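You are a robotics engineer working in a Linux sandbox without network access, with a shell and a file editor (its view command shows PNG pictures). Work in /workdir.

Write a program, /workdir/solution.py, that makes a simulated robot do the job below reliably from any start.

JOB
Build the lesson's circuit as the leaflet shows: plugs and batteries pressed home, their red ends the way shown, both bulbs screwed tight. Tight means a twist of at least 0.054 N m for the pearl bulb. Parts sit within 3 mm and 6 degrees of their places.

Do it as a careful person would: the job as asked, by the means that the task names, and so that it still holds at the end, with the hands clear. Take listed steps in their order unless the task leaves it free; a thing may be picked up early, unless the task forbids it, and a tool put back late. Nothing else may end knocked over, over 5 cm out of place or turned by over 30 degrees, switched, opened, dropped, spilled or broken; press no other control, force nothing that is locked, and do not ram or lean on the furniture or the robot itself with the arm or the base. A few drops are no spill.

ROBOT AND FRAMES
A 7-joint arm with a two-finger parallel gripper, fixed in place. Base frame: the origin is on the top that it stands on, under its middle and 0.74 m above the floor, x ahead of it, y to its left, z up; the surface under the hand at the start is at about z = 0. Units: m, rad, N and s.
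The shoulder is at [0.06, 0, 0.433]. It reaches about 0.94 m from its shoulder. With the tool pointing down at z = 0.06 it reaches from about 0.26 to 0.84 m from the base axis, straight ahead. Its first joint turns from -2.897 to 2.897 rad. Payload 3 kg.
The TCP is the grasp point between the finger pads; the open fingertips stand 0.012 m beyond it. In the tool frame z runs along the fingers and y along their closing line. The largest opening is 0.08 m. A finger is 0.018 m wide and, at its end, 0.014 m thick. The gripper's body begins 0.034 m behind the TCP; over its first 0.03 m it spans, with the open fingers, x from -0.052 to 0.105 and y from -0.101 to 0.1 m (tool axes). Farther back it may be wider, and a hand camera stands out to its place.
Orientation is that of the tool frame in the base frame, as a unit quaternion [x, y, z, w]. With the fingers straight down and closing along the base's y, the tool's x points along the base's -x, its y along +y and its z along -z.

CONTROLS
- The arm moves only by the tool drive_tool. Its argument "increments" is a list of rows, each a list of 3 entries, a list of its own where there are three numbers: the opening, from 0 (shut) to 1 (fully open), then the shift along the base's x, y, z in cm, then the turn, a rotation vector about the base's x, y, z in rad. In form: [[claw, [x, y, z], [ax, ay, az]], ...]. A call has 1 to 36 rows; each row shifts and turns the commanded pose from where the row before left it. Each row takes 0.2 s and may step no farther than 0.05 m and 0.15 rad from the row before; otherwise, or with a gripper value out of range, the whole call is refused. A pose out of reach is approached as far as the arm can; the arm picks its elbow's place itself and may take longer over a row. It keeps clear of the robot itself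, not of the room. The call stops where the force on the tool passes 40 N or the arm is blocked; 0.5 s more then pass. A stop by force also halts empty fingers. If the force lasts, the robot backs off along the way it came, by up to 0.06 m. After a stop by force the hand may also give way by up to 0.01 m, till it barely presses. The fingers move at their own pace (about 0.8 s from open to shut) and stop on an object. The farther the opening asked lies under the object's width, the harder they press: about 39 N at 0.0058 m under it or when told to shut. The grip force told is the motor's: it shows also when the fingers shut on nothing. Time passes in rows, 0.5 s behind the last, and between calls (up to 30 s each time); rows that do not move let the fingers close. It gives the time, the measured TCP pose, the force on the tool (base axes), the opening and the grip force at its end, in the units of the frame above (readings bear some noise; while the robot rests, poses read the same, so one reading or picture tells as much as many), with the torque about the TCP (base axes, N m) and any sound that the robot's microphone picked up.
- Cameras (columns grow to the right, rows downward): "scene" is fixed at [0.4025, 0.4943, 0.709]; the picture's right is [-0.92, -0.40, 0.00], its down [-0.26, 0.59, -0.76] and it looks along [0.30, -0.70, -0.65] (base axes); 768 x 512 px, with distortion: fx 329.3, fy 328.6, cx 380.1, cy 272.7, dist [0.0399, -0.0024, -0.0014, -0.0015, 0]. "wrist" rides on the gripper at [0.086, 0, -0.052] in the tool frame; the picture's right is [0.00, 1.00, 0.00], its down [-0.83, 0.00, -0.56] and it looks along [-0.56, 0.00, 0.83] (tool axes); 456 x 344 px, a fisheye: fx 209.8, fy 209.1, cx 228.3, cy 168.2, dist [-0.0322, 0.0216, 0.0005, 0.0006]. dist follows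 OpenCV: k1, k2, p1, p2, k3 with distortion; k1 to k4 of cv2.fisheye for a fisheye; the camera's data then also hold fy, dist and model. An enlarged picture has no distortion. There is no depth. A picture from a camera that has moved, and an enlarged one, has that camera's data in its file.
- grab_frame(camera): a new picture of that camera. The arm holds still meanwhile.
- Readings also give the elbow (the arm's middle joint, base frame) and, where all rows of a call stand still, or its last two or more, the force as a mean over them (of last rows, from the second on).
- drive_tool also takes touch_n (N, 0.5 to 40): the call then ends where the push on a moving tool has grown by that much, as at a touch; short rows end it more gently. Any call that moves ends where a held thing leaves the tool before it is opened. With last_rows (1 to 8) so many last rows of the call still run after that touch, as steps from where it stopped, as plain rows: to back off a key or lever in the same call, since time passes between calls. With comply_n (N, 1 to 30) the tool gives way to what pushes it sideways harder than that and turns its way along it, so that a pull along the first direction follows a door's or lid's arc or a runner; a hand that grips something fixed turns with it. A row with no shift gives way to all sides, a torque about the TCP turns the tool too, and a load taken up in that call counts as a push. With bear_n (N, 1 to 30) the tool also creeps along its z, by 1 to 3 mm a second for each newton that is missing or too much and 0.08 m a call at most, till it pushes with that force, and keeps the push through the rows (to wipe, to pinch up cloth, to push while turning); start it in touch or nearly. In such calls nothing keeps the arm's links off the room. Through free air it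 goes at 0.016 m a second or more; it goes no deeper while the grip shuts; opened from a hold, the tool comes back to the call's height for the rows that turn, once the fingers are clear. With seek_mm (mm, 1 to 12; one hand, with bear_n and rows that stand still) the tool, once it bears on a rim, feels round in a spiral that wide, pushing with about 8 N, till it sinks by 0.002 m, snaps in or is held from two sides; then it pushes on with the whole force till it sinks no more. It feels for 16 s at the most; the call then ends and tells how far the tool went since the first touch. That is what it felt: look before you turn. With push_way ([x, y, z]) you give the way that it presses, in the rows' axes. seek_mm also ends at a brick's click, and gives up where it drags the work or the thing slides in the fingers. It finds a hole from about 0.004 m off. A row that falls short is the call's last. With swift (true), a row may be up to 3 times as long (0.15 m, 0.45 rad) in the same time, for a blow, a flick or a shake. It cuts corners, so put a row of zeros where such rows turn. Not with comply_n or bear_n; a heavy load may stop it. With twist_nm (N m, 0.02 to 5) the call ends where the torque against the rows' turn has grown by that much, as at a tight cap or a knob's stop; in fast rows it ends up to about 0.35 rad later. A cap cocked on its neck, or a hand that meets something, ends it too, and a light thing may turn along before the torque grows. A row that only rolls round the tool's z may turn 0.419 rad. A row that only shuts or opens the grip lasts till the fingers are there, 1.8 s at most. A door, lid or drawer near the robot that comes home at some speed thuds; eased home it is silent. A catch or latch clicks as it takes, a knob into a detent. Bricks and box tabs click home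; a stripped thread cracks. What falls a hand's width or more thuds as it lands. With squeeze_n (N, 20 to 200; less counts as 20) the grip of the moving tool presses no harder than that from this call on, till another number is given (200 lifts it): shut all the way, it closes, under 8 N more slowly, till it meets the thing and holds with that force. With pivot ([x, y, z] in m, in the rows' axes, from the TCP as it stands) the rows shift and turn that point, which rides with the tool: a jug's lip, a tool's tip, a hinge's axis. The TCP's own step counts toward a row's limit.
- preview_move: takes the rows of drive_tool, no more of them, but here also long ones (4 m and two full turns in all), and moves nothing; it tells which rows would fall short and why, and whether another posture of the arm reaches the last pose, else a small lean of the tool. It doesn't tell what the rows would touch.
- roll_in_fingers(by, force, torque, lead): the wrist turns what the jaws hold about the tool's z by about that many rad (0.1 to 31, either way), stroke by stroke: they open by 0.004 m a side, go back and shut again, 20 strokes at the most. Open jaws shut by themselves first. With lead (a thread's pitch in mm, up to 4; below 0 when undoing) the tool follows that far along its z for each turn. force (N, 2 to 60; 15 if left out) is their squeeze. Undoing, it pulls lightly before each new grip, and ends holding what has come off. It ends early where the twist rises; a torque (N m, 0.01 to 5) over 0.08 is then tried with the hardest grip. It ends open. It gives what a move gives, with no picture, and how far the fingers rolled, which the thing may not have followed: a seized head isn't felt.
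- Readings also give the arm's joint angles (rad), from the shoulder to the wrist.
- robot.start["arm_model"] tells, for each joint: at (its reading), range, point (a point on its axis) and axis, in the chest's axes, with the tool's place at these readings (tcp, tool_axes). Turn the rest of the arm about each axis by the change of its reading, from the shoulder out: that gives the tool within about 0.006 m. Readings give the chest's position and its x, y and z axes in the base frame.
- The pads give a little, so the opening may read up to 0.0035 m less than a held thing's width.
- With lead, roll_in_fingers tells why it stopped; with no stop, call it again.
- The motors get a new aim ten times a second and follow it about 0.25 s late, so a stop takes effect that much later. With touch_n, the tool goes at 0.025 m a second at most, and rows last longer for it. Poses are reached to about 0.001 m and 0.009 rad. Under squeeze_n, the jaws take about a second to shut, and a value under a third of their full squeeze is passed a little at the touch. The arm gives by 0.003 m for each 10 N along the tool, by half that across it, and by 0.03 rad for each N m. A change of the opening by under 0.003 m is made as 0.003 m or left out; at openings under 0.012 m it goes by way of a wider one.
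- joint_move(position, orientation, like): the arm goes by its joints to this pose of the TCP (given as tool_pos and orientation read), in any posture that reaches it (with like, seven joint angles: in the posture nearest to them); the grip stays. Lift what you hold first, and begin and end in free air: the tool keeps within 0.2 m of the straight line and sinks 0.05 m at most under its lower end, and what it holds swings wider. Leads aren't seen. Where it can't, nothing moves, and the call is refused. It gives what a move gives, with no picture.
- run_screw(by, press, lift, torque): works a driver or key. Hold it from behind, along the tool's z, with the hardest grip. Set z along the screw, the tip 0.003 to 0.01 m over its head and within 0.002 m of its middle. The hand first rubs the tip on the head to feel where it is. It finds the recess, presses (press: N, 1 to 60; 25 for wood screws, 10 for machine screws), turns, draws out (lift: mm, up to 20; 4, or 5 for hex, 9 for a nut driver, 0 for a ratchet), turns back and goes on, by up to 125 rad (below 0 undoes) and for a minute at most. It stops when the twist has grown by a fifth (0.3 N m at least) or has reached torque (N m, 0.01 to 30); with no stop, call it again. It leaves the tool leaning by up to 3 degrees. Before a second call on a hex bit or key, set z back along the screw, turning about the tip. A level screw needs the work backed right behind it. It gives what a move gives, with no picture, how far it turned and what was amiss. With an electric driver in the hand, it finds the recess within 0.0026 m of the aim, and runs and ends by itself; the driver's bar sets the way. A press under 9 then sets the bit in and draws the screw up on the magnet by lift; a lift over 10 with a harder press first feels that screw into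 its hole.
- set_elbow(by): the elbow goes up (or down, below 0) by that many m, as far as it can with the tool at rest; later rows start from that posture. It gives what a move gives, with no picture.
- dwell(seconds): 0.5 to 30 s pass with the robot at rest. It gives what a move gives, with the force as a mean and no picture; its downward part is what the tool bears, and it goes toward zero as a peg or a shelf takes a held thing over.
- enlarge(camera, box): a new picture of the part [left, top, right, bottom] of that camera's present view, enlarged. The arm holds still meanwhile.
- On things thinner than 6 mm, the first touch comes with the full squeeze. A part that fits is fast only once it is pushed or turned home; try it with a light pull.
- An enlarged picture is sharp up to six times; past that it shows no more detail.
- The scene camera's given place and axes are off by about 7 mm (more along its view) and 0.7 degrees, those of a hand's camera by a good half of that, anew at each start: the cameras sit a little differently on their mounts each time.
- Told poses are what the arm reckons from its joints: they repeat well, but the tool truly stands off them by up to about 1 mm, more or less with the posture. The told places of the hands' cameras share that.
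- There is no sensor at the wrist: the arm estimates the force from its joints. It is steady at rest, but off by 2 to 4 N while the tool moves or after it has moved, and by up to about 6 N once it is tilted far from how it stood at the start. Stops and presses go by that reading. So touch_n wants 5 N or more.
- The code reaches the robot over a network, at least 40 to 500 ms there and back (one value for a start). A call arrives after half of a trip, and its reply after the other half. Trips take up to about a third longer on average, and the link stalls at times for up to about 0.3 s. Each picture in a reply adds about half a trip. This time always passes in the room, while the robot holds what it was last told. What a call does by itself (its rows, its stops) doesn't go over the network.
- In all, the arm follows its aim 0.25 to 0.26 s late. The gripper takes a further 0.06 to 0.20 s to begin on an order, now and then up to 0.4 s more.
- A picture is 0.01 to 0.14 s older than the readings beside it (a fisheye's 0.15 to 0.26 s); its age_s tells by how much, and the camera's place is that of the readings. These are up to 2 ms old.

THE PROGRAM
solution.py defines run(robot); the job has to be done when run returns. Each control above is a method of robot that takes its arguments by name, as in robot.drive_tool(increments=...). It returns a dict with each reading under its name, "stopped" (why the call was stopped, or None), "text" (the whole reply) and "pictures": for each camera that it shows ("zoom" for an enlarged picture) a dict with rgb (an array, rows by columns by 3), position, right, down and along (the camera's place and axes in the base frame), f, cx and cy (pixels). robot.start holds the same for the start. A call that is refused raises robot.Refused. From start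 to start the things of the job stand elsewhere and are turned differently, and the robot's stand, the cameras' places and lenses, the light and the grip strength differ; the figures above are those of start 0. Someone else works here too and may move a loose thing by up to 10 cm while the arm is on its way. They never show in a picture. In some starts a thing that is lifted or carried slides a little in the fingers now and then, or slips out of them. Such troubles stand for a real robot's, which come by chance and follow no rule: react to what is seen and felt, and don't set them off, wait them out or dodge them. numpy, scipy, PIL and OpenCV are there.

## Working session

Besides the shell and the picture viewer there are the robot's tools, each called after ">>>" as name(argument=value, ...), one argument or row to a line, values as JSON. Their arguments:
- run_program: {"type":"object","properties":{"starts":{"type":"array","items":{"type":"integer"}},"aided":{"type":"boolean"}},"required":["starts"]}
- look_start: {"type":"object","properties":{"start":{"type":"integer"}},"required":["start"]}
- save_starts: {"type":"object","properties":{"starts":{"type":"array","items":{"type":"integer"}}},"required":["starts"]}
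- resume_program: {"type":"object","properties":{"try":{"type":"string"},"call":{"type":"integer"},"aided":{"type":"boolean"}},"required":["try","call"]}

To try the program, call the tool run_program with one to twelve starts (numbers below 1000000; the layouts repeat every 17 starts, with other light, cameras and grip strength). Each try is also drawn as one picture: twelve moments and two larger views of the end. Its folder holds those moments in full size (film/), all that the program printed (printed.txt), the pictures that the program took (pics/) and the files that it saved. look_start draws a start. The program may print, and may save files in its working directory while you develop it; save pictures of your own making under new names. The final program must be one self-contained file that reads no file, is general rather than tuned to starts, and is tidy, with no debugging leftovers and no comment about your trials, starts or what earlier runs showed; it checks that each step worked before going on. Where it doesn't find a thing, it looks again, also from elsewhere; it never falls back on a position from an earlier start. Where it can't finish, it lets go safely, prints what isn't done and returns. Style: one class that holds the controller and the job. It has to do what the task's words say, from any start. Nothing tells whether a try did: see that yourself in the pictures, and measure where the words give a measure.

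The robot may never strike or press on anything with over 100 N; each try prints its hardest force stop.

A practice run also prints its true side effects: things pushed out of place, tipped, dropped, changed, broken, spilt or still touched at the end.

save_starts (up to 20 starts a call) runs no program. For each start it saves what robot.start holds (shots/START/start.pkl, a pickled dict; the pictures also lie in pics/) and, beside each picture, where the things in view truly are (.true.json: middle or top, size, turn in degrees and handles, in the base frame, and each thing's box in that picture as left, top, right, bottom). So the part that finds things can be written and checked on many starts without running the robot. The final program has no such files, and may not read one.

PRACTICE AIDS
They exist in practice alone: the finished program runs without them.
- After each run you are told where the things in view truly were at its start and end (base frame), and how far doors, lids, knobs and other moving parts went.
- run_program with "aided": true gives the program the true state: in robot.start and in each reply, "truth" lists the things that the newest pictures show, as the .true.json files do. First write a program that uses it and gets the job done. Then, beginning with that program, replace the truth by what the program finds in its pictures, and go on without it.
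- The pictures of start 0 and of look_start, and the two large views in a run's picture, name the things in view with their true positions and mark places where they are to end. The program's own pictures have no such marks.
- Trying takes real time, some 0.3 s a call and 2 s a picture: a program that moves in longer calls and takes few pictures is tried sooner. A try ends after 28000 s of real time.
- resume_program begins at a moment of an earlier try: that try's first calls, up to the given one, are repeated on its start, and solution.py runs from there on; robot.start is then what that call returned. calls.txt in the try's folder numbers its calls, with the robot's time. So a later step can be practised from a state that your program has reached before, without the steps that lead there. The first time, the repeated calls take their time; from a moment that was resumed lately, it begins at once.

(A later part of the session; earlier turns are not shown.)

```bash
cd /workdir && cat src/c_vision.py
```

```text
# ---------------------------------------------------------------- pictures

def lens_pixels(lens, points):
    """Pixels in a camera's plain picture of points given in its own frame."""
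    matrix = np.array([[lens['f'], 0, lens['cx']], [0, lens.get('fy', lens['f']), lens['cy']], [0, 0, 1]])
    bend = cv2.fisheye.projectPoints if lens.get('model') == 'fisheye' else cv2.projectPoints
    pixels = bend(points.reshape(-1, 1, 3), np.zeros(3), np.zeros(3), matrix, lens.get('dist', np.zeros(4)))[0]
    return pixels.reshape(-1, 2)


def camera_pose(picture):
    axes = np.column_stack([picture[name] for name in ('right', 'down', 'along')])
    return pose(picture['position'], Rotation.from_matrix(axes).as_matrix())


def as_view(picture, gain, fix, blinds):
    """An enlarged picture, with its colours balanced and its camera's place corrected."""
    image = cv2.GaussianBlur(picture['rgb'].astype(np.float32) * np.float32(gain), (0, 0), 0.7)
    return SimpleNamespace(image=image, eye=camera_pose(picture) @ fix, focal=picture['f'], blinds=blinds,
                           centre=np.array([picture['cx'], picture['cy']]) - 0.5)


def project(view, points):
    local = (points - view.eye[:3, 3]) @ view.eye[:3, :3]
    return local[..., :2] / np.maximum(local[..., 2:], MM) * view.focal + view.centre


def on_level(view, pixels, height):
    """The points of the given height that the pixels show."""
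    pixels = np.asarray(pixels, float)
    rays = np.concatenate([(pixels - view.centre) / view.focal, np.ones_like(pixels[..., :1])], -1) @ view.eye[:3, :3].T
    return view.eye[:3, 3] + rays * (height - view.eye[2, 3]) / np.minimum(rays[..., 2:], -0.05)


def inside(view, pixels, margin=3):
    return ((pixels > margin) & (pixels < np.array(view.image.shape[1::-1]) - 1 - margin)).all(-1)


def sample(image, pixels):
    return cv2.remap(image, pixels.astype(np.float32), None, cv2.INTER_LINEAR, borderMode=cv2.BORDER_REPLICATE)


def from_above(view, frame, reach, height, cell=MM):
    """The level of the given height as seen in the view: its colours, its points, and which of them are in view."""
    x, y = np.meshgrid(np.arange(-reach[0], reach[0], cell), np.arange(-reach[1], reach[1], cell))
    points = apply(frame, np.dstack([x, y, 0 * x]))
    points[..., 2] = height
    pixels = project(view, points)
    return sample(view.image, pixels), points, inside(view, pixels)


def tints(colours):
    red, green, blue = colours[..., 0], colours[..., 1], colours[..., 2]
    total = red + green + blue + 0.12
    return (red - blue) / total, (2 * green - red - blue) / (1.73 * total), np.log(total)


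def likeness(tint, paint):
    """From 0 to 1: how well the tints go with the paint."""
    (a, b, level), (u, v, pale, deep, dark, bright) = tint, np.moveaxis(paint, -1, 0)
    share = np.clip((a * u + b * v) / (u * u + v * v), pale, deep)
    off = ((a - share * u) ** 2 + (b - share * v) ** 2) / 0.03 ** 2 + ((level - np.clip(level, dark, bright)) / 0.2) ** 2
    return 1 / (1 + off * off / 4)


def blobs(mask, smallest, largest):
    """The pixels, as column and row, of each connected patch whose area lies within the limits."""
    count, labels, stats, _ = cv2.connectedComponentsWithStats(mask.astype(np.uint8))
    return [np.argwhere(labels == k)[:, ::-1] for k in range(1, count) if smallest <= stats[k, 4] <= largest]


# ---------------------------------------------------------------- fitting shapes to pictures

def outline(model, T, eye, blinds=()):
    """Points on the edges of the model that the eye sees, their outward normals and the paints within them."""
    own = apply(inverse(T), eye)
    ahead = unit(-own)
    right = unit(np.cross(ahead, np.eye(3)[np.argmin(np.abs(ahead))]))
    basis = np.array([right, np.cross(ahead, right)])
    rows = [model.marks[np.einsum('ni,ni->n', unit(own - model.marks[:, :3]), model.marks[:, 6:9]) > 0.2]]
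    for solid in model.solids:
        rays = solid.points - own
        seen = rays @ basis.T * np.linalg.norm(own) / np.maximum(rays @ ahead, MM)[:, None]
        hull = cv2.convexHull(seen.astype(np.float32) * 1000, clockwise=True, returnPoints=False)[:, 0]
        points, ways = along(np.c_[seen, solid.points][hull], model.spacing)
        rows.append(np.c_[points[:, 2:], ways[:, 2:], np.zeros((len(ways), 3)), np.tile(solid.paint, (len(ways), 1))])
    rows = np.vstack(rows)
    points = apply(T, rows[:, :3])
    normals = unit(np.cross(points - eye, rows[:, 3:6] @ T[:3, :3].T))
    clear = ~hidden(points, eye, *stacked(placed(T, model.cores) + list(blinds)))
    return points[clear], normals[clear], rows[clear, 9:].astype(np.float32)


def find_edges(view, model, T, reach, blinds):
    """For each point of the model's outline, the offset to the likeliest edge in the view and its quality."""
    points, normals, paints = outline(model, T, view.eye[:3, 3], view.blinds + blinds)
    shown = inside(view, project(view, points))
    points, normals, paints = points[shown], normals[shown], paints[shown]
    if not len(points):
        return points, normals, np.zeros(0), np.zeros(0), np.zeros(0)
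    pixel = (points - view.eye[:3, 3]) @ view.eye[:3, 2] / view.focal
    step = np.maximum(0.8 * pixel, reach / 10)
    count = int(2 * reach / step.min()) + 5
    offsets = step[:, None] * np.arange(-count, count + 1)
    colours = sample(view.image, project(view, points[:, None] + offsets[..., None] * normals[:, None]))
    like = likeness(tints(colours), paints[:, None])
    slope = np.linalg.norm(colours[:, 2:] - colours[:, :-2], axis=-1) / (colours.mean((1, 2)) + 0.2)[:, None]
    before, here, after = slope[:, 1:-3], slope[:, 2:-2], slope[:, 3:-1]
    offsets = offsets[:, 3:-3] + step[:, None] * np.clip((after - before) / (4 * here - 2 * after - 2 * before + 1e-6), -1, 1)
    within, beyond = np.maximum(like[:, :-6], like[:, 1:-5]), np.minimum(like[:, 6:], like[:, 5:-1])
    quality = (here >= np.maximum(before, after)) * here ** 2 / (here ** 2 + 0.06 ** 2) * (0.3 + 0.7 * within)
    merit = quality * (1.4 - beyond) * here ** 0.3 * np.exp(-0.5 * (offsets / np.maximum(reach, step[:, None])) ** 2)
    best = np.arange(len(points)), merit.argmax(1)
    return points, normals, offsets[best], quality[best], pixel


def fit(model, T, views, reaches, slack, axes=np.eye(3), blinds=(), expected=None, calibrate=False):
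    """Moves the pose till the model's edges lie on the views' edges; returns it and each edge point's support.

    The slack is the spread, along and about the axes, round the expected pose. Several views may each be off a
    little. With calibrate, the error that their cameras have in common is found and taken out of them.
    """
    expected = T if expected is None else expected
    wobble = 0.5 * MM if len(views) > 1 else 1e-6
    prior = np.diag(1 / np.r_[slack, np.repeat([0.01, 0.02] if calibrate else [1e-6, 1e-6], 3), [wobble] * 3 * len(views)])
    prior[:6, :6] = prior[:6, :6] @ np.kron(np.eye(2), axes.T)
    shifts = np.zeros((len(views), 3))
    for reach in np.multiply(reaches, MM):
        found = []
        for k, view in enumerate(views):
            seen, R = moved(T, shifts[k]), view.eye[:3, :3]
            points, normals, offsets, qualities, pixel = find_edges(view, model, seen, reach, list(blinds))
            rows = np.c_[normals, np.cross(points - seen[:3, 3], normals), -normals @ R,
                         np.cross(normals, points - view.eye[:3, 3]) @ R, np.kron(np.eye(len(views))[k], normals)]
            found.append((rows, offsets, qualities, 0.2 * MM + 0.6 * pixel))
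        rows, offsets, qualities, spreads = map(np.concatenate, zip(*found))
        pull = prior @ np.r_[difference(expected, T), np.zeros(6), -shifts.ravel()]
        step = np.zeros(len(prior))
        for width in (1.0, 0.6, 0.3):
            scale = np.maximum(spreads, width * reach)
            weights = np.sqrt(qualities) / (1 + ((offsets - rows @ step) / scale) ** 2) / (2 * scale)
            system = np.vstack([rows * weights[:, None], prior])
            step = np.linalg.solve(system.T @ system, system.T @ np.r_[offsets * weights, pull])
        T, shifts = nudged(T, step[:6]), shifts + step[12:].reshape(-1, 3)
        for view in views if calibrate else ():
            view.eye = view.eye @ nudged(np.eye(4), step[6:12])
    return T, qualities * np.exp(-0.5 * ((offsets - rows @ step) / (1.5 * spreads)) ** 2)


def merit(found):
    return (found[1] - 0.4).sum()


def agreement(found):
    return found[1].sum() / max(len(found[1]), 40)


def painted(kind, T, views):
    """From 0 to 1: whether each of the thing's paints shows where it should."""
    shares = []
    for solid in kind.rough.solids:
        middle = solid.points.mean(0)
        points = apply(T, middle + np.array([0.3, 0.55, 0.8])[:, None, None] * (solid.points - middle))
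        shares.append(max(likeness(tints(sample(view.image, project(view, points))), solid.paint).mean() for view in views))
    return min(1.0, min(shares) / 0.2)


LOOSE = (0.02, 0.02, 0.02, 0.5, 0.5, 0.5)
RESTING = (0.02, 0.02, 0.7 * MM, 0.004, 0.004, 0.5)


# ---------------------------------------------------------------- finding things

def spot_panel(view):
    """The panel's rough pose from the pattern of its brass rings, or None."""
    middle = on_level(view, np.array(view.image.shape[1::-1]) / 2, PANEL_TOP)
    colours, points, shown = from_above(view, pose(middle), (0.35, 0.35), PANEL_TOP)
    blueness = np.log(colours[..., 2] + 0.05) - np.log(colours[..., :2].mean(-1) + 0.05)
    brass = cv2.GaussianBlur(blueness, (0, 0), 7) - cv2.GaussianBlur(blueness, (0, 0), 2.5)
    spots = points[shown & (brass > 0.05) & (brass == ndimage.maximum_filter(brass, 25))]
    spots = spots[:, 0] + 1j * spots[:, 1]
    rings = (RINGS[:, 0] + 1j * RINGS[:, 1]) * MM
    best = (0, None, None)
    for first, second in itertools.permutations(spots, 2):
        if abs(abs(second - first) - 2 * PIN_OFFSET * MM) < 3 * MM:
            trials = first + (second - first) / abs(second - first) * (rings - rings[::2, None])
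            misses = np.abs(trials[..., None] - spots)
            votes = np.exp(-(misses.min(2) / 0.008) ** 2).sum(1)
            if votes.max() > best[0]:
                best = (votes.max(), misses[votes.argmax()].min(1) < 0.01, spots[misses[votes.argmax()].argmin(1)])
    votes, good, found = best
    if votes < 15:
        return None
    yaw = np.angle(np.vdot(rings[good] - rings[good].mean(), found[good] - found[good].mean()))
    place = found[good].mean() - rings[good].mean() * np.exp(1j * yaw)
    return flat(place.real, place.imag, 0, yaw)


def edge_maps(view, tolerance):
    """For each of eight directions, how sharp an edge across it lies within the tolerance; stacked one below another."""
    level = cv2.blur(view.image.mean(2), (15, 15)) + 0.2
    dx, dy = (cv2.Sobel(view.image, -1, *order, scale=0.2) for order in ((1, 0), (0, 1)))
    xx, xy, yy = (cv2.blur((a * b).sum(2), (3, 3)) / level ** 2 for a, b in ((dx, dx), (dx, dy), (dy, dy)))
    size = 2 * int(tolerance) + 1
    window = cv2.getStructuringElement(cv2.MORPH_ELLIPSE, (size, size))
    maps = []
    for angle in np.arange(8, dtype=np.float32) * np.float32(np.pi / 4):
        across = (xx - yy) * np.cos(angle) + 2 * xy * np.sin(angle)
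        sharp = np.maximum(across / (xx + yy + 0.07 ** 2), 0) ** 2
        maps.append(cv2.blur(cv2.dilate(sharp, window), (size, size)))
    return np.vstack(maps)


def ground(points, boards):
    """The height of the table or the board under each point."""
    heights = np.zeros(np.shape(points)[:-1])
    for board in boards:
        over = (np.abs(apply(inverse(board.pose), points)[..., :2]) < board.kind.boxes[0][1][:2]).all(-1)
        heights = np.where(over, board.kind.top, heights)
    return heights


def settled(kind, T, boards):
    """The nearest pose in which the thing rests on what is under it."""
    def tip(rest):
        return np.arccos(np.clip(T[2, :3] @ rest[0], -1, 1)) - rest[1] * DEG
    rest = min(kind.rests, key=lambda rest: abs(tip(rest)))
    axes = turn(unit(np.cross(T[:3, :3] @ rest[0], Z)), tip(rest)) @ T[:3, :3]
    return pose((*T[:2, 3], ground(T[:3, 3], boards) + rest[2] * MM), axes)


def guesses(kind, views, near, boards, taken):
    """The likeliest rough poses of a kind of thing close to a point: those at rest, and any."""
    steps = np.arange(-24, 25, 3) * MM
    lifts = np.tile([0, 11 * MM, -9 * MM], len(steps) ** 2)
    places = np.array([(near[0] + x, near[1] + y, 0) for x in steps for y in steps]).repeat(3, 0)
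    places[:, 2] = ground(places, boards) + kind.rests[0][2] * MM + lifts
    free = np.all([places[:, 2] > 5 * MM] + [np.linalg.norm(places - other, axis=1) > 0.013 for other in taken], 0)
    places, lifts = places[free], lifts[free]
    scores = np.zeros((len(kind.attitudes), len(places)))
    paints = np.array([solid.paint for solid in kind.rough.solids])
    for view in views:
        eye, down = view.eye[:3, 3], np.array([0, len(view.image)])
        depth, depths = (near - eye) @ view.eye[:3, 2], (places - eye) @ view.eye[:3, 2]
        edges, tint = edge_maps(view, 1.5 * MM * view.focal / depth), tints(view.image)
        colours = np.vstack([cv2.blur(likeness(tint, paint), (5, 5)) for paint in paints])
        middles, scales = project(view, places)[:, None], (depth / depths)[:, None, None]
        for k, attitude in enumerate(kind.attitudes):
            points, normals, within = outline(kind.rough, pose(near, attitude), eye)
            pixels = project(view, points)
            outward = project(view, points + 2.5 * MM * normals) - pixels
            at = middles + (pixels - project(view, near)) * scales
            direction = np.round(np.arctan2(outward[:, 1], outward[:, 0]) / (np.pi / 8))[:, None] % 8 * down
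            layer = np.abs(within[:, None] - paints).sum(2).argmin(1)[:, None] * down
            score = (sample(edges, at + direction) + 0.6 * sample(colours, at + (layer - outward))
                     - 0.3 * sample(colours, at + (layer + outward)))
            scores[k] += (score * inside(view, at)).mean(1)
    level = np.array([np.allclose(settled(kind, pose(axes=R), [])[:3, :3], R, atol=0.01) for R in kind.attitudes])
    return [[pose(places[table[k].argmax()], kind.attitudes[k]) for k in np.argsort(-table.max(1))[:4]]
            for table in (scores * level[:, None] * (lifts == 0), scores)]


def locate(kind, views, near, boards, blinds, taken=()):
    """The best fit of a kind of thing close to a point; one at rest is preferred to one that leans."""
    def refine(model, T, reaches, resting):
        start = settled(kind, T, boards) if resting else T
        return fit(model, start, views, reaches, RESTING if resting else LOOSE, blinds=blinds)

    best = []
    for resting, starts in zip((True, False), guesses(kind, views, near, boards, taken)):
        rough = sorted((refine(kind.rough, T, (3, 2, 1.5, 1), resting) for T in starts), key=merit)
        starts = [T @ twin for T, _ in rough[-1:] for twin in kind.twins] + [T for T, _ in best]
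        best.append(max((refine(kind.shape, T, (2, 1.2, 0.8, 0.5), resting) for T in starts), key=merit))
    lying, leaning = best
    off = difference(leaning[0], settled(kind, leaning[0], boards))
    if abs(off[2]) < 5 * MM and np.linalg.norm(off[3:]) < 7 * DEG:
        return max(lying, refine(kind.shape, leaning[0], (2, 1.2, 0.8, 0.5), True), key=merit)
    return leaning if merit(leaning) > merit(lying) + 0.12 * abs(merit(lying)) + 4 else lying


def identify(views, near, boards, blinds, taken):
    """The kind and pose of what lies close to a point, or None."""
    around = [tints(from_above(view, pose(near), (0.035, 0.035), near[2])[0]) for view in views]
    best = (0.0, None)
    for kind in KINDS:
        if min((likeness(tint, kind.paint) > 0.5).sum() for tint in around) > 100:
            found = locate(kind, views, near, boards, blinds, taken)
            score = merit(found) / np.sqrt(len(found[1]) + 1) * painted(kind, found[0], views)
            if score > max(best[0], 1.2) and all(np.linalg.norm(found[0][:3, 3] - other) > 0.012 for other in taken):
                best = (score, (kind, found[0]))
    return best[1]


def spot_racks(view, frame):
    """Rough poses of the wooden rectangles that the view shows whole."""
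    colours, points, shown = from_above(view, frame, (0.3, 0.3), RACK_TOP, 2 * MM)
    wood = cv2.morphologyEx((shown & (likeness(tints(colours), PAINTS['wood']) > 0.5)).astype(np.uint8),
                            cv2.MORPH_OPEN, np.ones((4, 4)))
    found = []
    for blob in blobs(wood, 7000, 16000):
        corners = cv2.boxPoints(cv2.minAreaRect(points[blob[:, 1], blob[:, 0], :2].astype(np.float32)))
        short, long = sorted(np.diff(corners[:3], axis=0), key=np.linalg.norm)
        if np.allclose(np.linalg.norm([short, long], axis=1), (0.2, 0.26), atol=0.025):
            found.append(flat(*corners.mean(0), 0, np.arctan2(short[1], short[0])))
    return found


def spot_leaflet(view, panel):
    """The middle of the leaflet's foot behind the panel: the nearest long line at which the table turns into paper."""
    best, foot = 0.0, panel @ flat(0, 0.13, 0)
    for yaw in np.arange(-15, 15.1, 0.5) * DEG:
        colours, _, shown = from_above(view, panel @ flat(0, 0.19, 0, yaw), (0.08, 0.07), 0)
        level = np.log(colours.sum(2) + 0.12)
        rise = np.percentile((level[4:] - level[:-4]) * (shown[4:] & shown[:-4]), 30, axis=1)
        if rise.max() > best:
            row = np.argmax(rise > 0.6 * rise.max())
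            best, foot = rise.max(), panel @ flat(0, 0.19, 0, yaw) @ flat(0, row * MM - 0.069, 0)
    x, z = np.meshgrid(np.arange(-360, 361), np.arange(4, 100, 2))
    pixels = project(view, apply(foot @ LEAFLET_LEAN, np.dstack([x, 0 * x, z]) * MM))
    level = ndimage.median_filter(np.percentile(np.log(sample(view.image, pixels).sum(2) + 0.12), 90, axis=0), 21)
    shown = inside(view, pixels).mean(0) > 0.5
    rise = (level[8:] - level[:-8]) * (shown[8:] & shown[:-8])
    left = np.argmax(rise[:-LEAFLET_WIDTH] - rise[LEAFLET_WIDTH:])
    return foot @ flat((x[0, left + 4] + LEAFLET_WIDTH / 2) * MM, 0, 0)


def strangers(view, frame, reach, boards, blinds):
    """What stands out from the table and the boards: a mask of small things, one of bulky ones, and their points."""
    def disk(size):
        return cv2.getStructuringElement(cv2.MORPH_ELLIPSE, (size, size))

    def tidy(mask, *steps):
        for operation, size in steps:
            mask = cv2.morphologyEx(mask.astype(np.uint8), operation, disk(size))
        return mask > 0

    colours, points, shown = from_above(view, frame, reach, RACK_TOP, 2 * MM)
    shown &= ~hidden(points.reshape(-1, 3), view.eye[:3, 3], *stacked(view.blinds + blinds)).reshape(shown.shape)
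    tint, heights = tints(colours), ground(points, boards)
    like = {name: likeness(tint, paint) > 0.5 for name, paint in PAINTS.items()}
    vivid = shown & np.any([like[name] for name in ('blue', 'navy', 'green', 'yellow', 'orange', 'red')], 0) & ~like['wood']
    neutral = shown & (np.hypot(tint[0], tint[1]) < 0.07)
    rim = tidy(heights > 0, (cv2.MORPH_GRADIENT, 5))
    dark = neutral & (cv2.morphologyEx(tint[2], cv2.MORPH_BLACKHAT, disk(25)) > 0.5) & (tint[2] < 0.1)
    pale = neutral & (cv2.morphologyEx(tint[2], cv2.MORPH_TOPHAT, disk(17)) > 0.12)
    bulky = np.zeros_like(vivid)
    for blob in blobs(tidy(vivid, (cv2.MORPH_CLOSE, 3), (cv2.MORPH_OPEN, 3)), 1400, np.inf):
        bulky[blob[:, 1], blob[:, 0]] = True
    mask = vivid | dark | (pale & (heights < PANEL_TOP)) | (neutral & (heights == RACK_TOP) & ~rim)
    return tidy(mask & ~tidy(bulky, (cv2.MORPH_DILATE, 5)), (cv2.MORPH_CLOSE, 3), (cv2.MORPH_OPEN, 4)), bulky, points


def likeliest(chart, things, boards, tried):
    """The most thing-like spot of a chart that no known thing explains: its score and its point."""
    mask = chart.mask.astype(np.float32)
    pixels = project(chart.view, chart.points)
    known = np.zeros(chart.view.image.shape[:2], np.uint8)
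    for thing in things:
        outer = apply(thing.pose, np.vstack([solid.points for solid in thing.kind.shape.solids]))
        cv2.fillConvexPoly(known, cv2.convexHull(np.clip(project(chart.view, outer), -9999, 9999).astype(np.int32)), 1)
    mask *= cv2.dilate(sample(known, pixels), np.ones((5, 5))) == 0
    score = cv2.GaussianBlur(mask, (0, 0), 3) + cv2.GaussianBlur(mask, (0, 0), 6) - cv2.GaussianBlur(mask, (0, 0), 14)
    beside = point_gaps(chart.points, *stacked([placed(board.pose, board.kind.boxes)[0] for board in boards]))
    score *= np.where((beside < 0.045).sum(-1) > 1, 0.25, 1.0) * chart.weight
    for point in tried:
        score *= np.linalg.norm(chart.points[..., :2] - point[:2], axis=-1) > 0.018
    peak = np.unravel_index(score.argmax(), score.shape)
    return score[peak], chart.points[peak]
```

```bash
cd /workdir && cat src/d_motion.py src/e_looking.py
```

```text
# ---------------------------------------------------------------- the robot and its job

DOWNWARD = np.diag([-1.0, 1.0, -1.0])
TRAVEL_FLOOR, HOVER = 0.08, 0.135
LIFT = 0.03
PLAY = 3.5 * MM
ARM_GAP = 0.015
USUAL_STRAIN = 0.8
TIGHT = 0.08
ZONES = [(-0.34, 0), (0.34, 0), (0, -0.05), (-0.36, -0.22), (0.36, -0.22), (-0.38, 0.2), (0.38, 0.2), (0, -0.25),
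         (-0.58, 0), (0.58, 0)]


class Setback(Exception):
    """A step did not work out."""


class CircuitBuilder:
    """Finds the parts, plans each one's way to its place on the panel and puts it there."""

    def __init__(self, robot):
        self.robot = robot
        self.random = np.random.default_rng(0)
        self.heard, self.at_rest = '', True
        self.note(robot.start)
        self.aim, self.claw = self.tool, 1.0
        self.lens = robot.start['pictures']['wrist']
        self.mount = inverse(self.tool) @ camera_pose(self.lens)
        self.scene_eye = robot.start['pictures']['scene']['position']
        self.gain, self.fix = 1 / 255, np.eye(4)
        self.panel = self.leaflet = self.held = self.in_hand = None
        self.boards, self.parts, self.clutter, self.way_out = [], [], [], []
        self.last_seen = None
        self.places = [SimpleNamespace(step=step, kind=kind, pose=flat(x * MM, y * MM, kind.home))
                       for step, items in enumerate(LESSON) for kind, (x, y) in items]

    # ------------------------------------------------------------ talking to the robot

    def call(self, control, **arguments):
        try:
            reply = getattr(self.robot, control)(**arguments)
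        except self.robot.Refused as refusal:
            raise Setback(f'{control} was refused: {refusal}') from None
        if 'tool_pos' in reply:
            self.note(reply)
        self.at_rest = control in ('dwell', 'enlarge')
        return reply

    def note(self, reply):
        self.tool = pose(reply['tool_pos'], Rotation.from_quat(reply['orientation']).as_matrix())
        self.joints = np.array(reply['joint angles'])
        self.gap = reply['finger_gap']
        self.heard += str(reply.get('heard') or '')

    def rows(self, waypoints, step):
        rows = []
        for start, end in zip([self.aim, *waypoints], waypoints):
            change = difference(end, start)
            count = int(np.ceil(max(1, np.linalg.norm(change[:3]) / step, np.linalg.norm(change[3:]) / 0.1)))
            rows += [[self.claw, (change[:3] * 100 / count).tolist(), (change[3:] / count).tolist()]] * count
        return rows

    def drive(self, waypoints, step=0.02, **options):
        """Straight lines through the poses; whether the tool got to the last one without a stop."""
        rows = self.rows(waypoints, step)
        for first in range(0, len(rows), 36):
            if self.call('drive_tool', increments=rows[first:first + 36], **options)['stopped']:
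                self.aim = self.tool
                return False
        self.aim = waypoints[-1]
        return True

    def shift(self, by, **options):
        return self.drive([moved(self.aim, by)], **options)

    def settle(self, waypoints):
        """Goes through the poses, and takes out what the readings then show the tool to be off by."""
        arrived = self.drive(waypoints)
        error = difference(waypoints[-1], self.tool)
        if not arrived or np.linalg.norm(error[:3]) > 5 * MM or np.linalg.norm(error[3:]) > 0.05:
            self.aim = self.tool
            raise Setback('the hand did not get where it was sent')
        if np.linalg.norm(error[:3]) > 0.7 * MM or np.linalg.norm(error[3:]) > 0.012:
            self.drive([nudged(self.aim, error)])

    def set_opening(self, opening, **options):
        self.claw = float(np.clip(opening / FULL_OPENING, 0, 1))
        self.drive([self.aim], **options)

    # ------------------------------------------------------------ moving through free air

    def furniture(self):
        boxes = STAND + [(pose(self.scene_eye), np.full(3, 0.05))]
        if self.leaflet is not None:
            boxes += placed(self.panel.pose, SURROUNDINGS) + placed(self.leaflet, LEAFLET_BOXES)
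        return boxes

    def things(self, *without):
        """The boxes of the boards and of the parts that lie or sit somewhere."""
        return [box for thing in self.boards + self.parts if all(thing is not other for other in (self.held, *without))
                for box in placed(thing.pose, thing.kind.boxes)]

    def room(self, *without):
        """Everything that is known to be in the way, as stacked boxes."""
        table = span((-2000, 2000), (-2000, 2000), (-100, 0))
        return stacked([table] + [(T, half + 2.5 * MM) for T, half in self.furniture()] + self.things(*without) + self.clutter)

    def air(self):
        """The same for free travel: a floor covers all that is low, and the leaflet too until it is found."""
        floor = 0.3 if self.leaflet is None else TRAVEL_FLOOR
        return stacked([span((-2000, 2000), (-2000, 2000), (-100, floor / MM))] + self.furniture())

    def carried(self):
        boxes = HAND_BODY + fingers(self.gap)
        return boxes + placed(self.in_hand, self.held.kind.boxes) if self.held else boxes

    def air_gaps(self, joints, air):
        return np.minimum(arm_gaps(joints, air), box_gaps(link_frames(joints)[:, 7], self.carried(), air).min(1))

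    def route(self, goal):
        """Postures from here to the goal, with clear straight joint moves between them."""
        air = self.air()
        nodes = [self.joints, goal]
        needed = min(0.02, self.air_gaps(np.array(nodes), air).min() - 2 * MM)
        for end in nodes[:2]:
            tool = link_frames(end)[7]
            outward = unit((tool[:3, 3] - SHOULDER) * [1, 1, 0])
            for shift in (0.06 * Z, 0.14 * Z, 0.08 * (Z + outward), 0.08 * (Z - outward)):
                nodes.append(nearest_posture(moved(tool, shift), end))
            nodes.append(np.array([np.arctan2(outward[1], outward[0]), -0.3, 0, 2.3, 0, 1.1, end[6]]))
        nodes = [joints for joints in nodes if joints is not None]
        for extra in (0, 30, 80):
            for _ in range(extra):
                mix = nodes[0] + (goal - nodes[0]) * self.random.random() + self.random.normal(0, 0.4, 7)
                nodes.append(np.clip(mix, *JOINT_RANGE.T))
            nodes = nodes[:2] + [q for q, gap in zip(nodes[2:], self.air_gaps(np.array(nodes), air)[2:]) if gap > needed]
            queue, reached = [(0.0, 0.0, (0,))], set()
            while queue:
                _, length, path = heapq.heappop(queue)
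                here = nodes[path[-1]]
                if path[-1] in reached:
                    continue
                if len(path) > 1:
                    before = nodes[path[-2]]
                    samples = np.linspace(before, here, 3 + int(np.linalg.norm(here - before) / 0.04))
                    if self.air_gaps(samples, air).min() < needed:
                        continue
                if path[-1] == 1:
                    return [nodes[k] for k in path[1:]]
                reached.add(path[-1])
                for k, node in enumerate(nodes):
                    if k not in reached:
                        further = length + 0.3 + np.linalg.norm(node - here)
                        heapq.heappush(queue, (further + np.linalg.norm(goal - node), further, path + (k,)))
        raise Setback('there is no clear way for the arm')

    def swing(self, goal, splits=4):
        """One straight joint move; if it is long or the robot refuses it, its halves."""
        start, tool = self.joints, link_frames(goal)[7]
        if np.abs(goal - start).max() < 1.5 or not splits:
            try:
                reply = self.call('joint_move', position=tool[:3, 3].tolist(), like=goal.tolist(),
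                                  orientation=Rotation.from_matrix(tool[:3, :3]).as_quat().tolist())
            except Setback:
                if not splits:
                    raise
            else:
                self.aim = self.tool if reply['stopped'] else tool
                self.check_grip()
                if reply['stopped']:
                    raise Setback('a move was stopped: ' + reply['stopped'])
                return
        self.swing((start + goal) / 2, splits - 1)
        self.swing(goal, splits - 1)

    def travel(self, goal):
        self.withdraw()
        for joints in self.route(goal):
            self.swing(joints)

    def withdraw(self):
        """Back up into free air along the way that the hand came down."""
        for _ in range(3):
            ahead = [T for T in self.way_out if T[2, 3] > self.tool[2, 3] + MM]
            if not ahead or self.drive(ahead, step=0.015):
                break
        self.way_out = []

    def best_posture(self, tool, room, needed):
        """The easiest clear posture for the tool's pose, with its cost; (None, inf) if there is none."""
        found = postures(tool)
        costs = strain(found) + 0.02 * ((found - self.joints) ** 2).sum(1)
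        order = np.argsort(costs)
        for some, tolerance in ((order[:6], 1.0), (order, np.inf)):
            if len(some):
                gaps = arm_gaps(found[some], room)
                totals = np.where(gaps > needed, costs[some] + 3 * np.exp((needed - gaps) / 0.008), np.inf)
                if totals.min() < costs[some[0]] + tolerance:
                    return found[some[np.argmin(totals)]], totals.min()
        return None, np.inf

    # ------------------------------------------------------------ looking

    def look(self, point, radius):
        """An enlarged view from the hand's camera of a ball round the point."""
        if not self.at_rest:
            self.call('dwell', seconds=0.5)
        local = apply(inverse(self.tool @ self.mount @ self.fix), point)
        size = np.array(self.lens['rgb'].shape[1::-1])
        half = np.minimum(self.lens['f'] * np.arctan2(radius, np.linalg.norm(local)), size / 2)
        middle = np.clip(lens_pixels(self.lens, local)[0], half, size - half)
        box = np.r_[middle - half, middle + half].round().astype(int).tolist()
        picture = self.call('enlarge', camera='wrist', box=box)['pictures']['zoom']
        return as_view(picture, self.gain, self.fix, placed(self.tool, HAND_BODY + fingers(self.gap)))

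    def blinds(self, *without):
        """The boxes that may hide a thing from the camera."""
        boxes = self.things(*without) + self.furniture()
        if self.held and all(self.held is not other for other in without):
            boxes += placed(self.tool @ self.in_hand, self.held.kind.boxes)
        return [(T, np.maximum(half - 1.5 * MM, MM)) for T, half in boxes]

    def view_from(self, point, radius, distance, slant, others=(), heading=None):
        """Takes the camera to a place that suits the distance and slant asked, away from the other views, and looks."""
        count = 4000
        lean = Rotation.from_rotvec(self.random.normal(0, 0.28, (count, 3)) * [1, 1, 0])
        axes = (lean * Rotation.from_rotvec(self.random.uniform(-np.pi, np.pi, (count, 1)) * Z)).as_matrix() @ DOWNWARD
        leeway = max(0.0, 28 * DEG - np.arctan2(radius, distance)) * self.random.uniform(-1, 1, (2, count))
        rays = unit(np.column_stack([-np.tan(18 * DEG + leeway[0]), np.tan(leeway[1]), np.ones(count)]))
        rays = np.einsum('nij,nj->ni', axes, rays)
        stretch = 1 + self.random.random(count) ** 3
        places = point - (distance * stretch)[:, None] * rays - axes @ self.mount[:3, 3]
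        costs = (np.abs(np.arccos(-rays[:, 2]) / DEG - slant) / 8) ** 2 + 4 * (stretch - 1) + lean.magnitude()
        costs += 2 * np.linalg.norm(places - self.tool[:3, 3], axis=1)
        costs += 0.3 * Rotation.from_matrix(axes @ self.tool[:3, :3].T).magnitude()
        for other in others:
            costs += np.maximum(50 - np.arccos(rays @ unit(point - other.eye[:3, 3])) / DEG, 0) / 5
        if heading is not None:
            costs += 3 * (1 - axes[:, :, 0] @ heading)
        wrists = places - 0.207 * axes[:, :, 2] - SHOULDER
        costs[(np.linalg.norm(wrists, axis=1) > 0.78) | (places[:, 2] < HOVER)] = np.inf
        air, blinds, options = self.air(), stacked(self.blinds()), []
        probes = point + 0.3 * radius * np.array([X, -X, Y, -Y, 0 * Z])
        probes[:, 2] = np.maximum(point[2] - 0.01, ground(probes, self.boards) + 5 * MM)
        for k in np.argsort(costs)[:np.isfinite(costs).sum()]:
            tool = pose(places[k], axes[k])
            if box_gaps([tool], self.carried(), air).min() > 0.02:
                joints, effort = self.best_posture(tool, air, 0.025)
                if joints is not None:
                    covered = hidden(probes, (tool @ self.mount)[:3, 3], *blinds).mean()
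                    options.append((costs[k] + effort + 5 * covered, joints))
            if len(options) == 25:
                break
        if not options:
            raise Setback('there is no place to look from')
        self.travel(min(options, key=lambda option: option[0])[1])
        return self.look(point, radius)

    def find_panel(self):
        """Looks down on the table from high up, in one direction after another, till the panel shows."""
        self.shift((0.42 - self.aim[2, 3]) * Z, step=0.045)
        for reach, bearing in itertools.product((0.44, 0.55), (0.1, -0.5, 0.7, -1.1, 1.3)):
            tool = spun(Z, bearing) @ pose((reach, 0, 0.42), turn(Y, 10 * DEG) @ DOWNWARD)
            self.travel(self.best_posture(tool, self.air(), ARM_GAP)[0])
            view = self.look(apply(spun(Z, bearing), (reach - 0.06, 0, PANEL_TOP)), 0.24)
            T = spot_panel(view)
            if T is not None:
                white = from_above(view, T, (0.14, 0.06), PANEL_TOP)[0].reshape(-1, 3)
                self.gain = 0.7 / 255 / np.median(white, 0)
                self.panel = SimpleNamespace(kind=PANEL, pose=T)
                self.boards = [self.panel]
                return
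        raise Setback('the panel was not found')

    def calibrate(self):
        """Views of the panel from all round give its pose and the camera's true place on the hand."""
        middle = apply(self.panel.pose, PANEL_TOP * Z)
        views = [self.view_from(middle, radius, distance, slant, heading=self.panel.pose[:3, :3] @ turn(Z, side * DEG) @ X)
                 for radius, distance, slant, side in ((0.17, 0.33, 8, -90), (0.13, 0.2, 28, -90), (0.13, 0.2, 25, 0),
                                                       (0.17, 0.3, 25, 60), (0.13, 0.2, 25, 180), (0.17, 0.3, 25, 140))]
        told = views[0].eye
        found = fit(PANEL.shape, self.panel.pose, views, (8, 6, 5, 4, 3, 2, 1, 0.7, 0.5),
                    (1, 1, 0.2 * MM, 0.0003, 0.0003, 1), blinds=self.blinds(self.panel), calibrate=True)
        if agreement(found) < 0.5:
            raise Setback('the views of the panel do not agree')
        self.panel.pose, self.fix = found[0], self.fix @ inverse(told) @ views[0].eye

    def find_racks(self):
        """Finds the rack on either side of the panel; the one that shows bulb holes more clearly is the lamp rack."""
        sides, views = [], []
        for x, y in ZONES[:2]:
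            zone = self.panel.pose @ flat(x, y, RACK_TOP)
            for radius, slant in ((0.23, 0), (0.28, 20), (0.32, 30)):
                view = self.view_from(zone[:3, 3], radius, 0.42, slant)
                outlines = sorted(spot_racks(view, zone), key=lambda T: np.linalg.norm(T[:3, 3] - zone[:3, 3]))
                if outlines:
                    sides.append([max((fit(rack.shape, outlines[0] @ spun(Z, yaw), [view], (4, 3, 2, 1, 0.7), RESTING)
                                       for yaw in (0, np.pi)), key=merit) for rack in RACKS])
                    break
            views.append((zone, view))
        sides.sort(key=lambda fits: merit(fits[1]) - merit(fits[0]))
        self.boards += [SimpleNamespace(kind=RACKS[k], pose=fits[k][0]) for k, fits in enumerate(sides)]
        return [self.chart(zone, view) for zone, view in views]

    def chart(self, zone, view):
        """A map of what stands out in a view; what is bulky there counts as clutter."""
        mask, bulky, points = strangers(view, zone, (0.26, 0.28), self.boards, self.furniture())
        for row, column in np.argwhere(ndimage.uniform_filter(bulky * 1.0, 9)[4::9, 4::9] > 0.5) * 9 + 4:
            cell = pose((*points[row, column, :2], 0.012), zone[:3, :3])
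            if all(np.linalg.norm(cell[:3, 3] - other[:3, 3]) > 0.015 for other, _ in self.clutter):
                self.clutter.append((cell, np.array([0.009, 0.009, 0.012])))
        return SimpleNamespace(view=view, mask=mask, points=points, weight=1.0)

    def survey(self):
        self.find_panel()
        view = self.view_from(apply(self.panel.pose, (0, 0.14, 0)), 0.36, 0.45, 10)
        self.leaflet = spot_leaflet(view, self.panel.pose)
        self.calibrate()
        self.leaflet = spot_leaflet(self.view_from(apply(self.leaflet, (0, 0, 0.02)), 0.28, 0.36, 10), self.panel.pose)
        self.search(self.find_racks())

    def missing(self, kind):
        return sum(place.kind is kind for place in self.places) - sum(part.kind is kind for part in self.parts)

    def search(self, charts=()):
        """Inspects whatever stands out on the table, zone by zone, till every part is accounted for."""
        zones = [self.panel.pose @ flat(x, y, RACK_TOP) for x, y in ZONES]
        if self.last_seen is not None:
            zones.sort(key=lambda zone: np.linalg.norm(zone[:2, 3] - self.last_seen[:2]))
            zones.insert(0, pose((*self.last_seen[:2], RACK_TOP), self.panel.pose[:3, :3]))
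        charts, tried = list(charts), []
        visits = [(zone, 5) for zone in zones[len(charts):]] + [(zone, 35) for zone in zones]
        while any(self.missing(kind) for kind in KINDS):
            leads = [likeliest(chart, self.parts, self.boards, tried) for chart in charts]
            score, point = max(leads, key=lambda lead: lead[0], default=(0, None))
            if score > (0.45 if len(visits) > len(zones) else 0.25):
                tried.append(point)
                self.inspect(point)
            elif visits:
                zone, slant = visits.pop(0)
                charts.append(self.chart(zone, self.view_from(zone[:3, 3], 0.2, 0.36, slant)))
            else:
                return

    def inspect(self, point):
        """Two close views of a spot; what lies there is added to the known parts."""
        point = np.r_[point[:2], ground(point, self.boards) + 0.012]
        views = [self.view_from(point, 0.06, 0.22, 28)]
        views.append(self.view_from(point, 0.06, 0.22, 28, views))
        found = identify(views, point, self.boards, self.blinds(), [part.pose[:3, 3] for part in self.parts])
        if found:
            kind, T = found
            loose = [part for part in self.parts if part.kind is kind and not part.place]
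            if not self.missing(kind) and loose:
                self.forget(min(loose, key=lambda part: np.linalg.norm(part.pose[:3, 3] - T[:3, 3])))
            if self.missing(kind):
                self.parts.append(SimpleNamespace(kind=kind, pose=T, place=None, done=False, failures=[]))

    def forget(self, part):
        self.parts = [other for other in self.parts if other is not part]

    def lose(self, part, point, why):
        self.forget(part)
        self.last_seen = point
        raise Setback(f'the {part.kind.name} {why}')

    def confirm(self, part):
        """Checks from where the hand hovers that the part is still there, and sharpens its pose."""
        view = self.look(part.pose[:3, 3], 0.05)
        found = fit(part.kind.shape, part.pose, [view], (3, 2, 1.2, 0.8, 0.5), (3 * MM, 3 * MM, 0.3 * MM, 0.01, 0.01, 0.1),
                    blinds=self.blinds(part))
        if agreement(found) < 0.42 or np.linalg.norm(found[0][:3, 3] - part.pose[:3, 3]) > 6 * MM:
            self.lose(part, part.pose[:3, 3], 'is not where it was')
        part.pose = found[0]

    def sight_held(self):
        """Measures how the part lies in the fingers."""
        kind, expected = self.held.kind, self.tool @ self.in_hand
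        view = self.look(expected[:3, 3], 0.045)
        slack = (4 * MM, 0.7 * MM, 4 * MM, 0.02, 0.3, 0.02) if kind is not BULB else (4 * MM, 0.7 * MM, 4 * MM, 0.3, 0.3, 0.3)

        def refine(step):
            start = nudged(expected, np.kron(np.eye(2), self.tool[:3, :3]) @ step)
            return fit(kind.shape, start, [view], (3, 2, 1.2, 0.8, 0.5, 0.4), slack, self.tool[:3, :3])

        found = refine(np.zeros(6))
        if agreement(found) < 0.6:
            steps = itertools.product((-5 * MM, 0, 5 * MM), [0], (-5 * MM, 0, 5 * MM), [0], (-0.4, 0, 0.4), [0])
            found = max([found] + [refine(np.array(step)) for step in steps], key=merit)
        if agreement(found) > 0.35:
            self.in_hand = inverse(self.tool) @ found[0]

    def sight_board(self, board, point):
        """The board's pose as the camera sees it from here; what is on the board moves with it."""
        view = self.look(point, 0.075)
        slack = (3 * MM, 3 * MM, 0.6 * MM, 0.002, 0.002, 0.015)
        found = fit(board.kind.shape, board.pose, [view], (3, 2, 1.2, 0.8, 0.5, 0.4), slack, blinds=self.blinds(board))
        if agreement(found) < 0.35:
            return board.pose
        level = flat(*found[0][:2, 3], 0, np.arctan2(found[0][1, 0], found[0][0, 0]))
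        for part in self.parts:
            if ground(part.pose[:3, 3], [board]):
                part.pose = level @ inverse(board.pose) @ part.pose
        board.pose = level
        return found[0]
```

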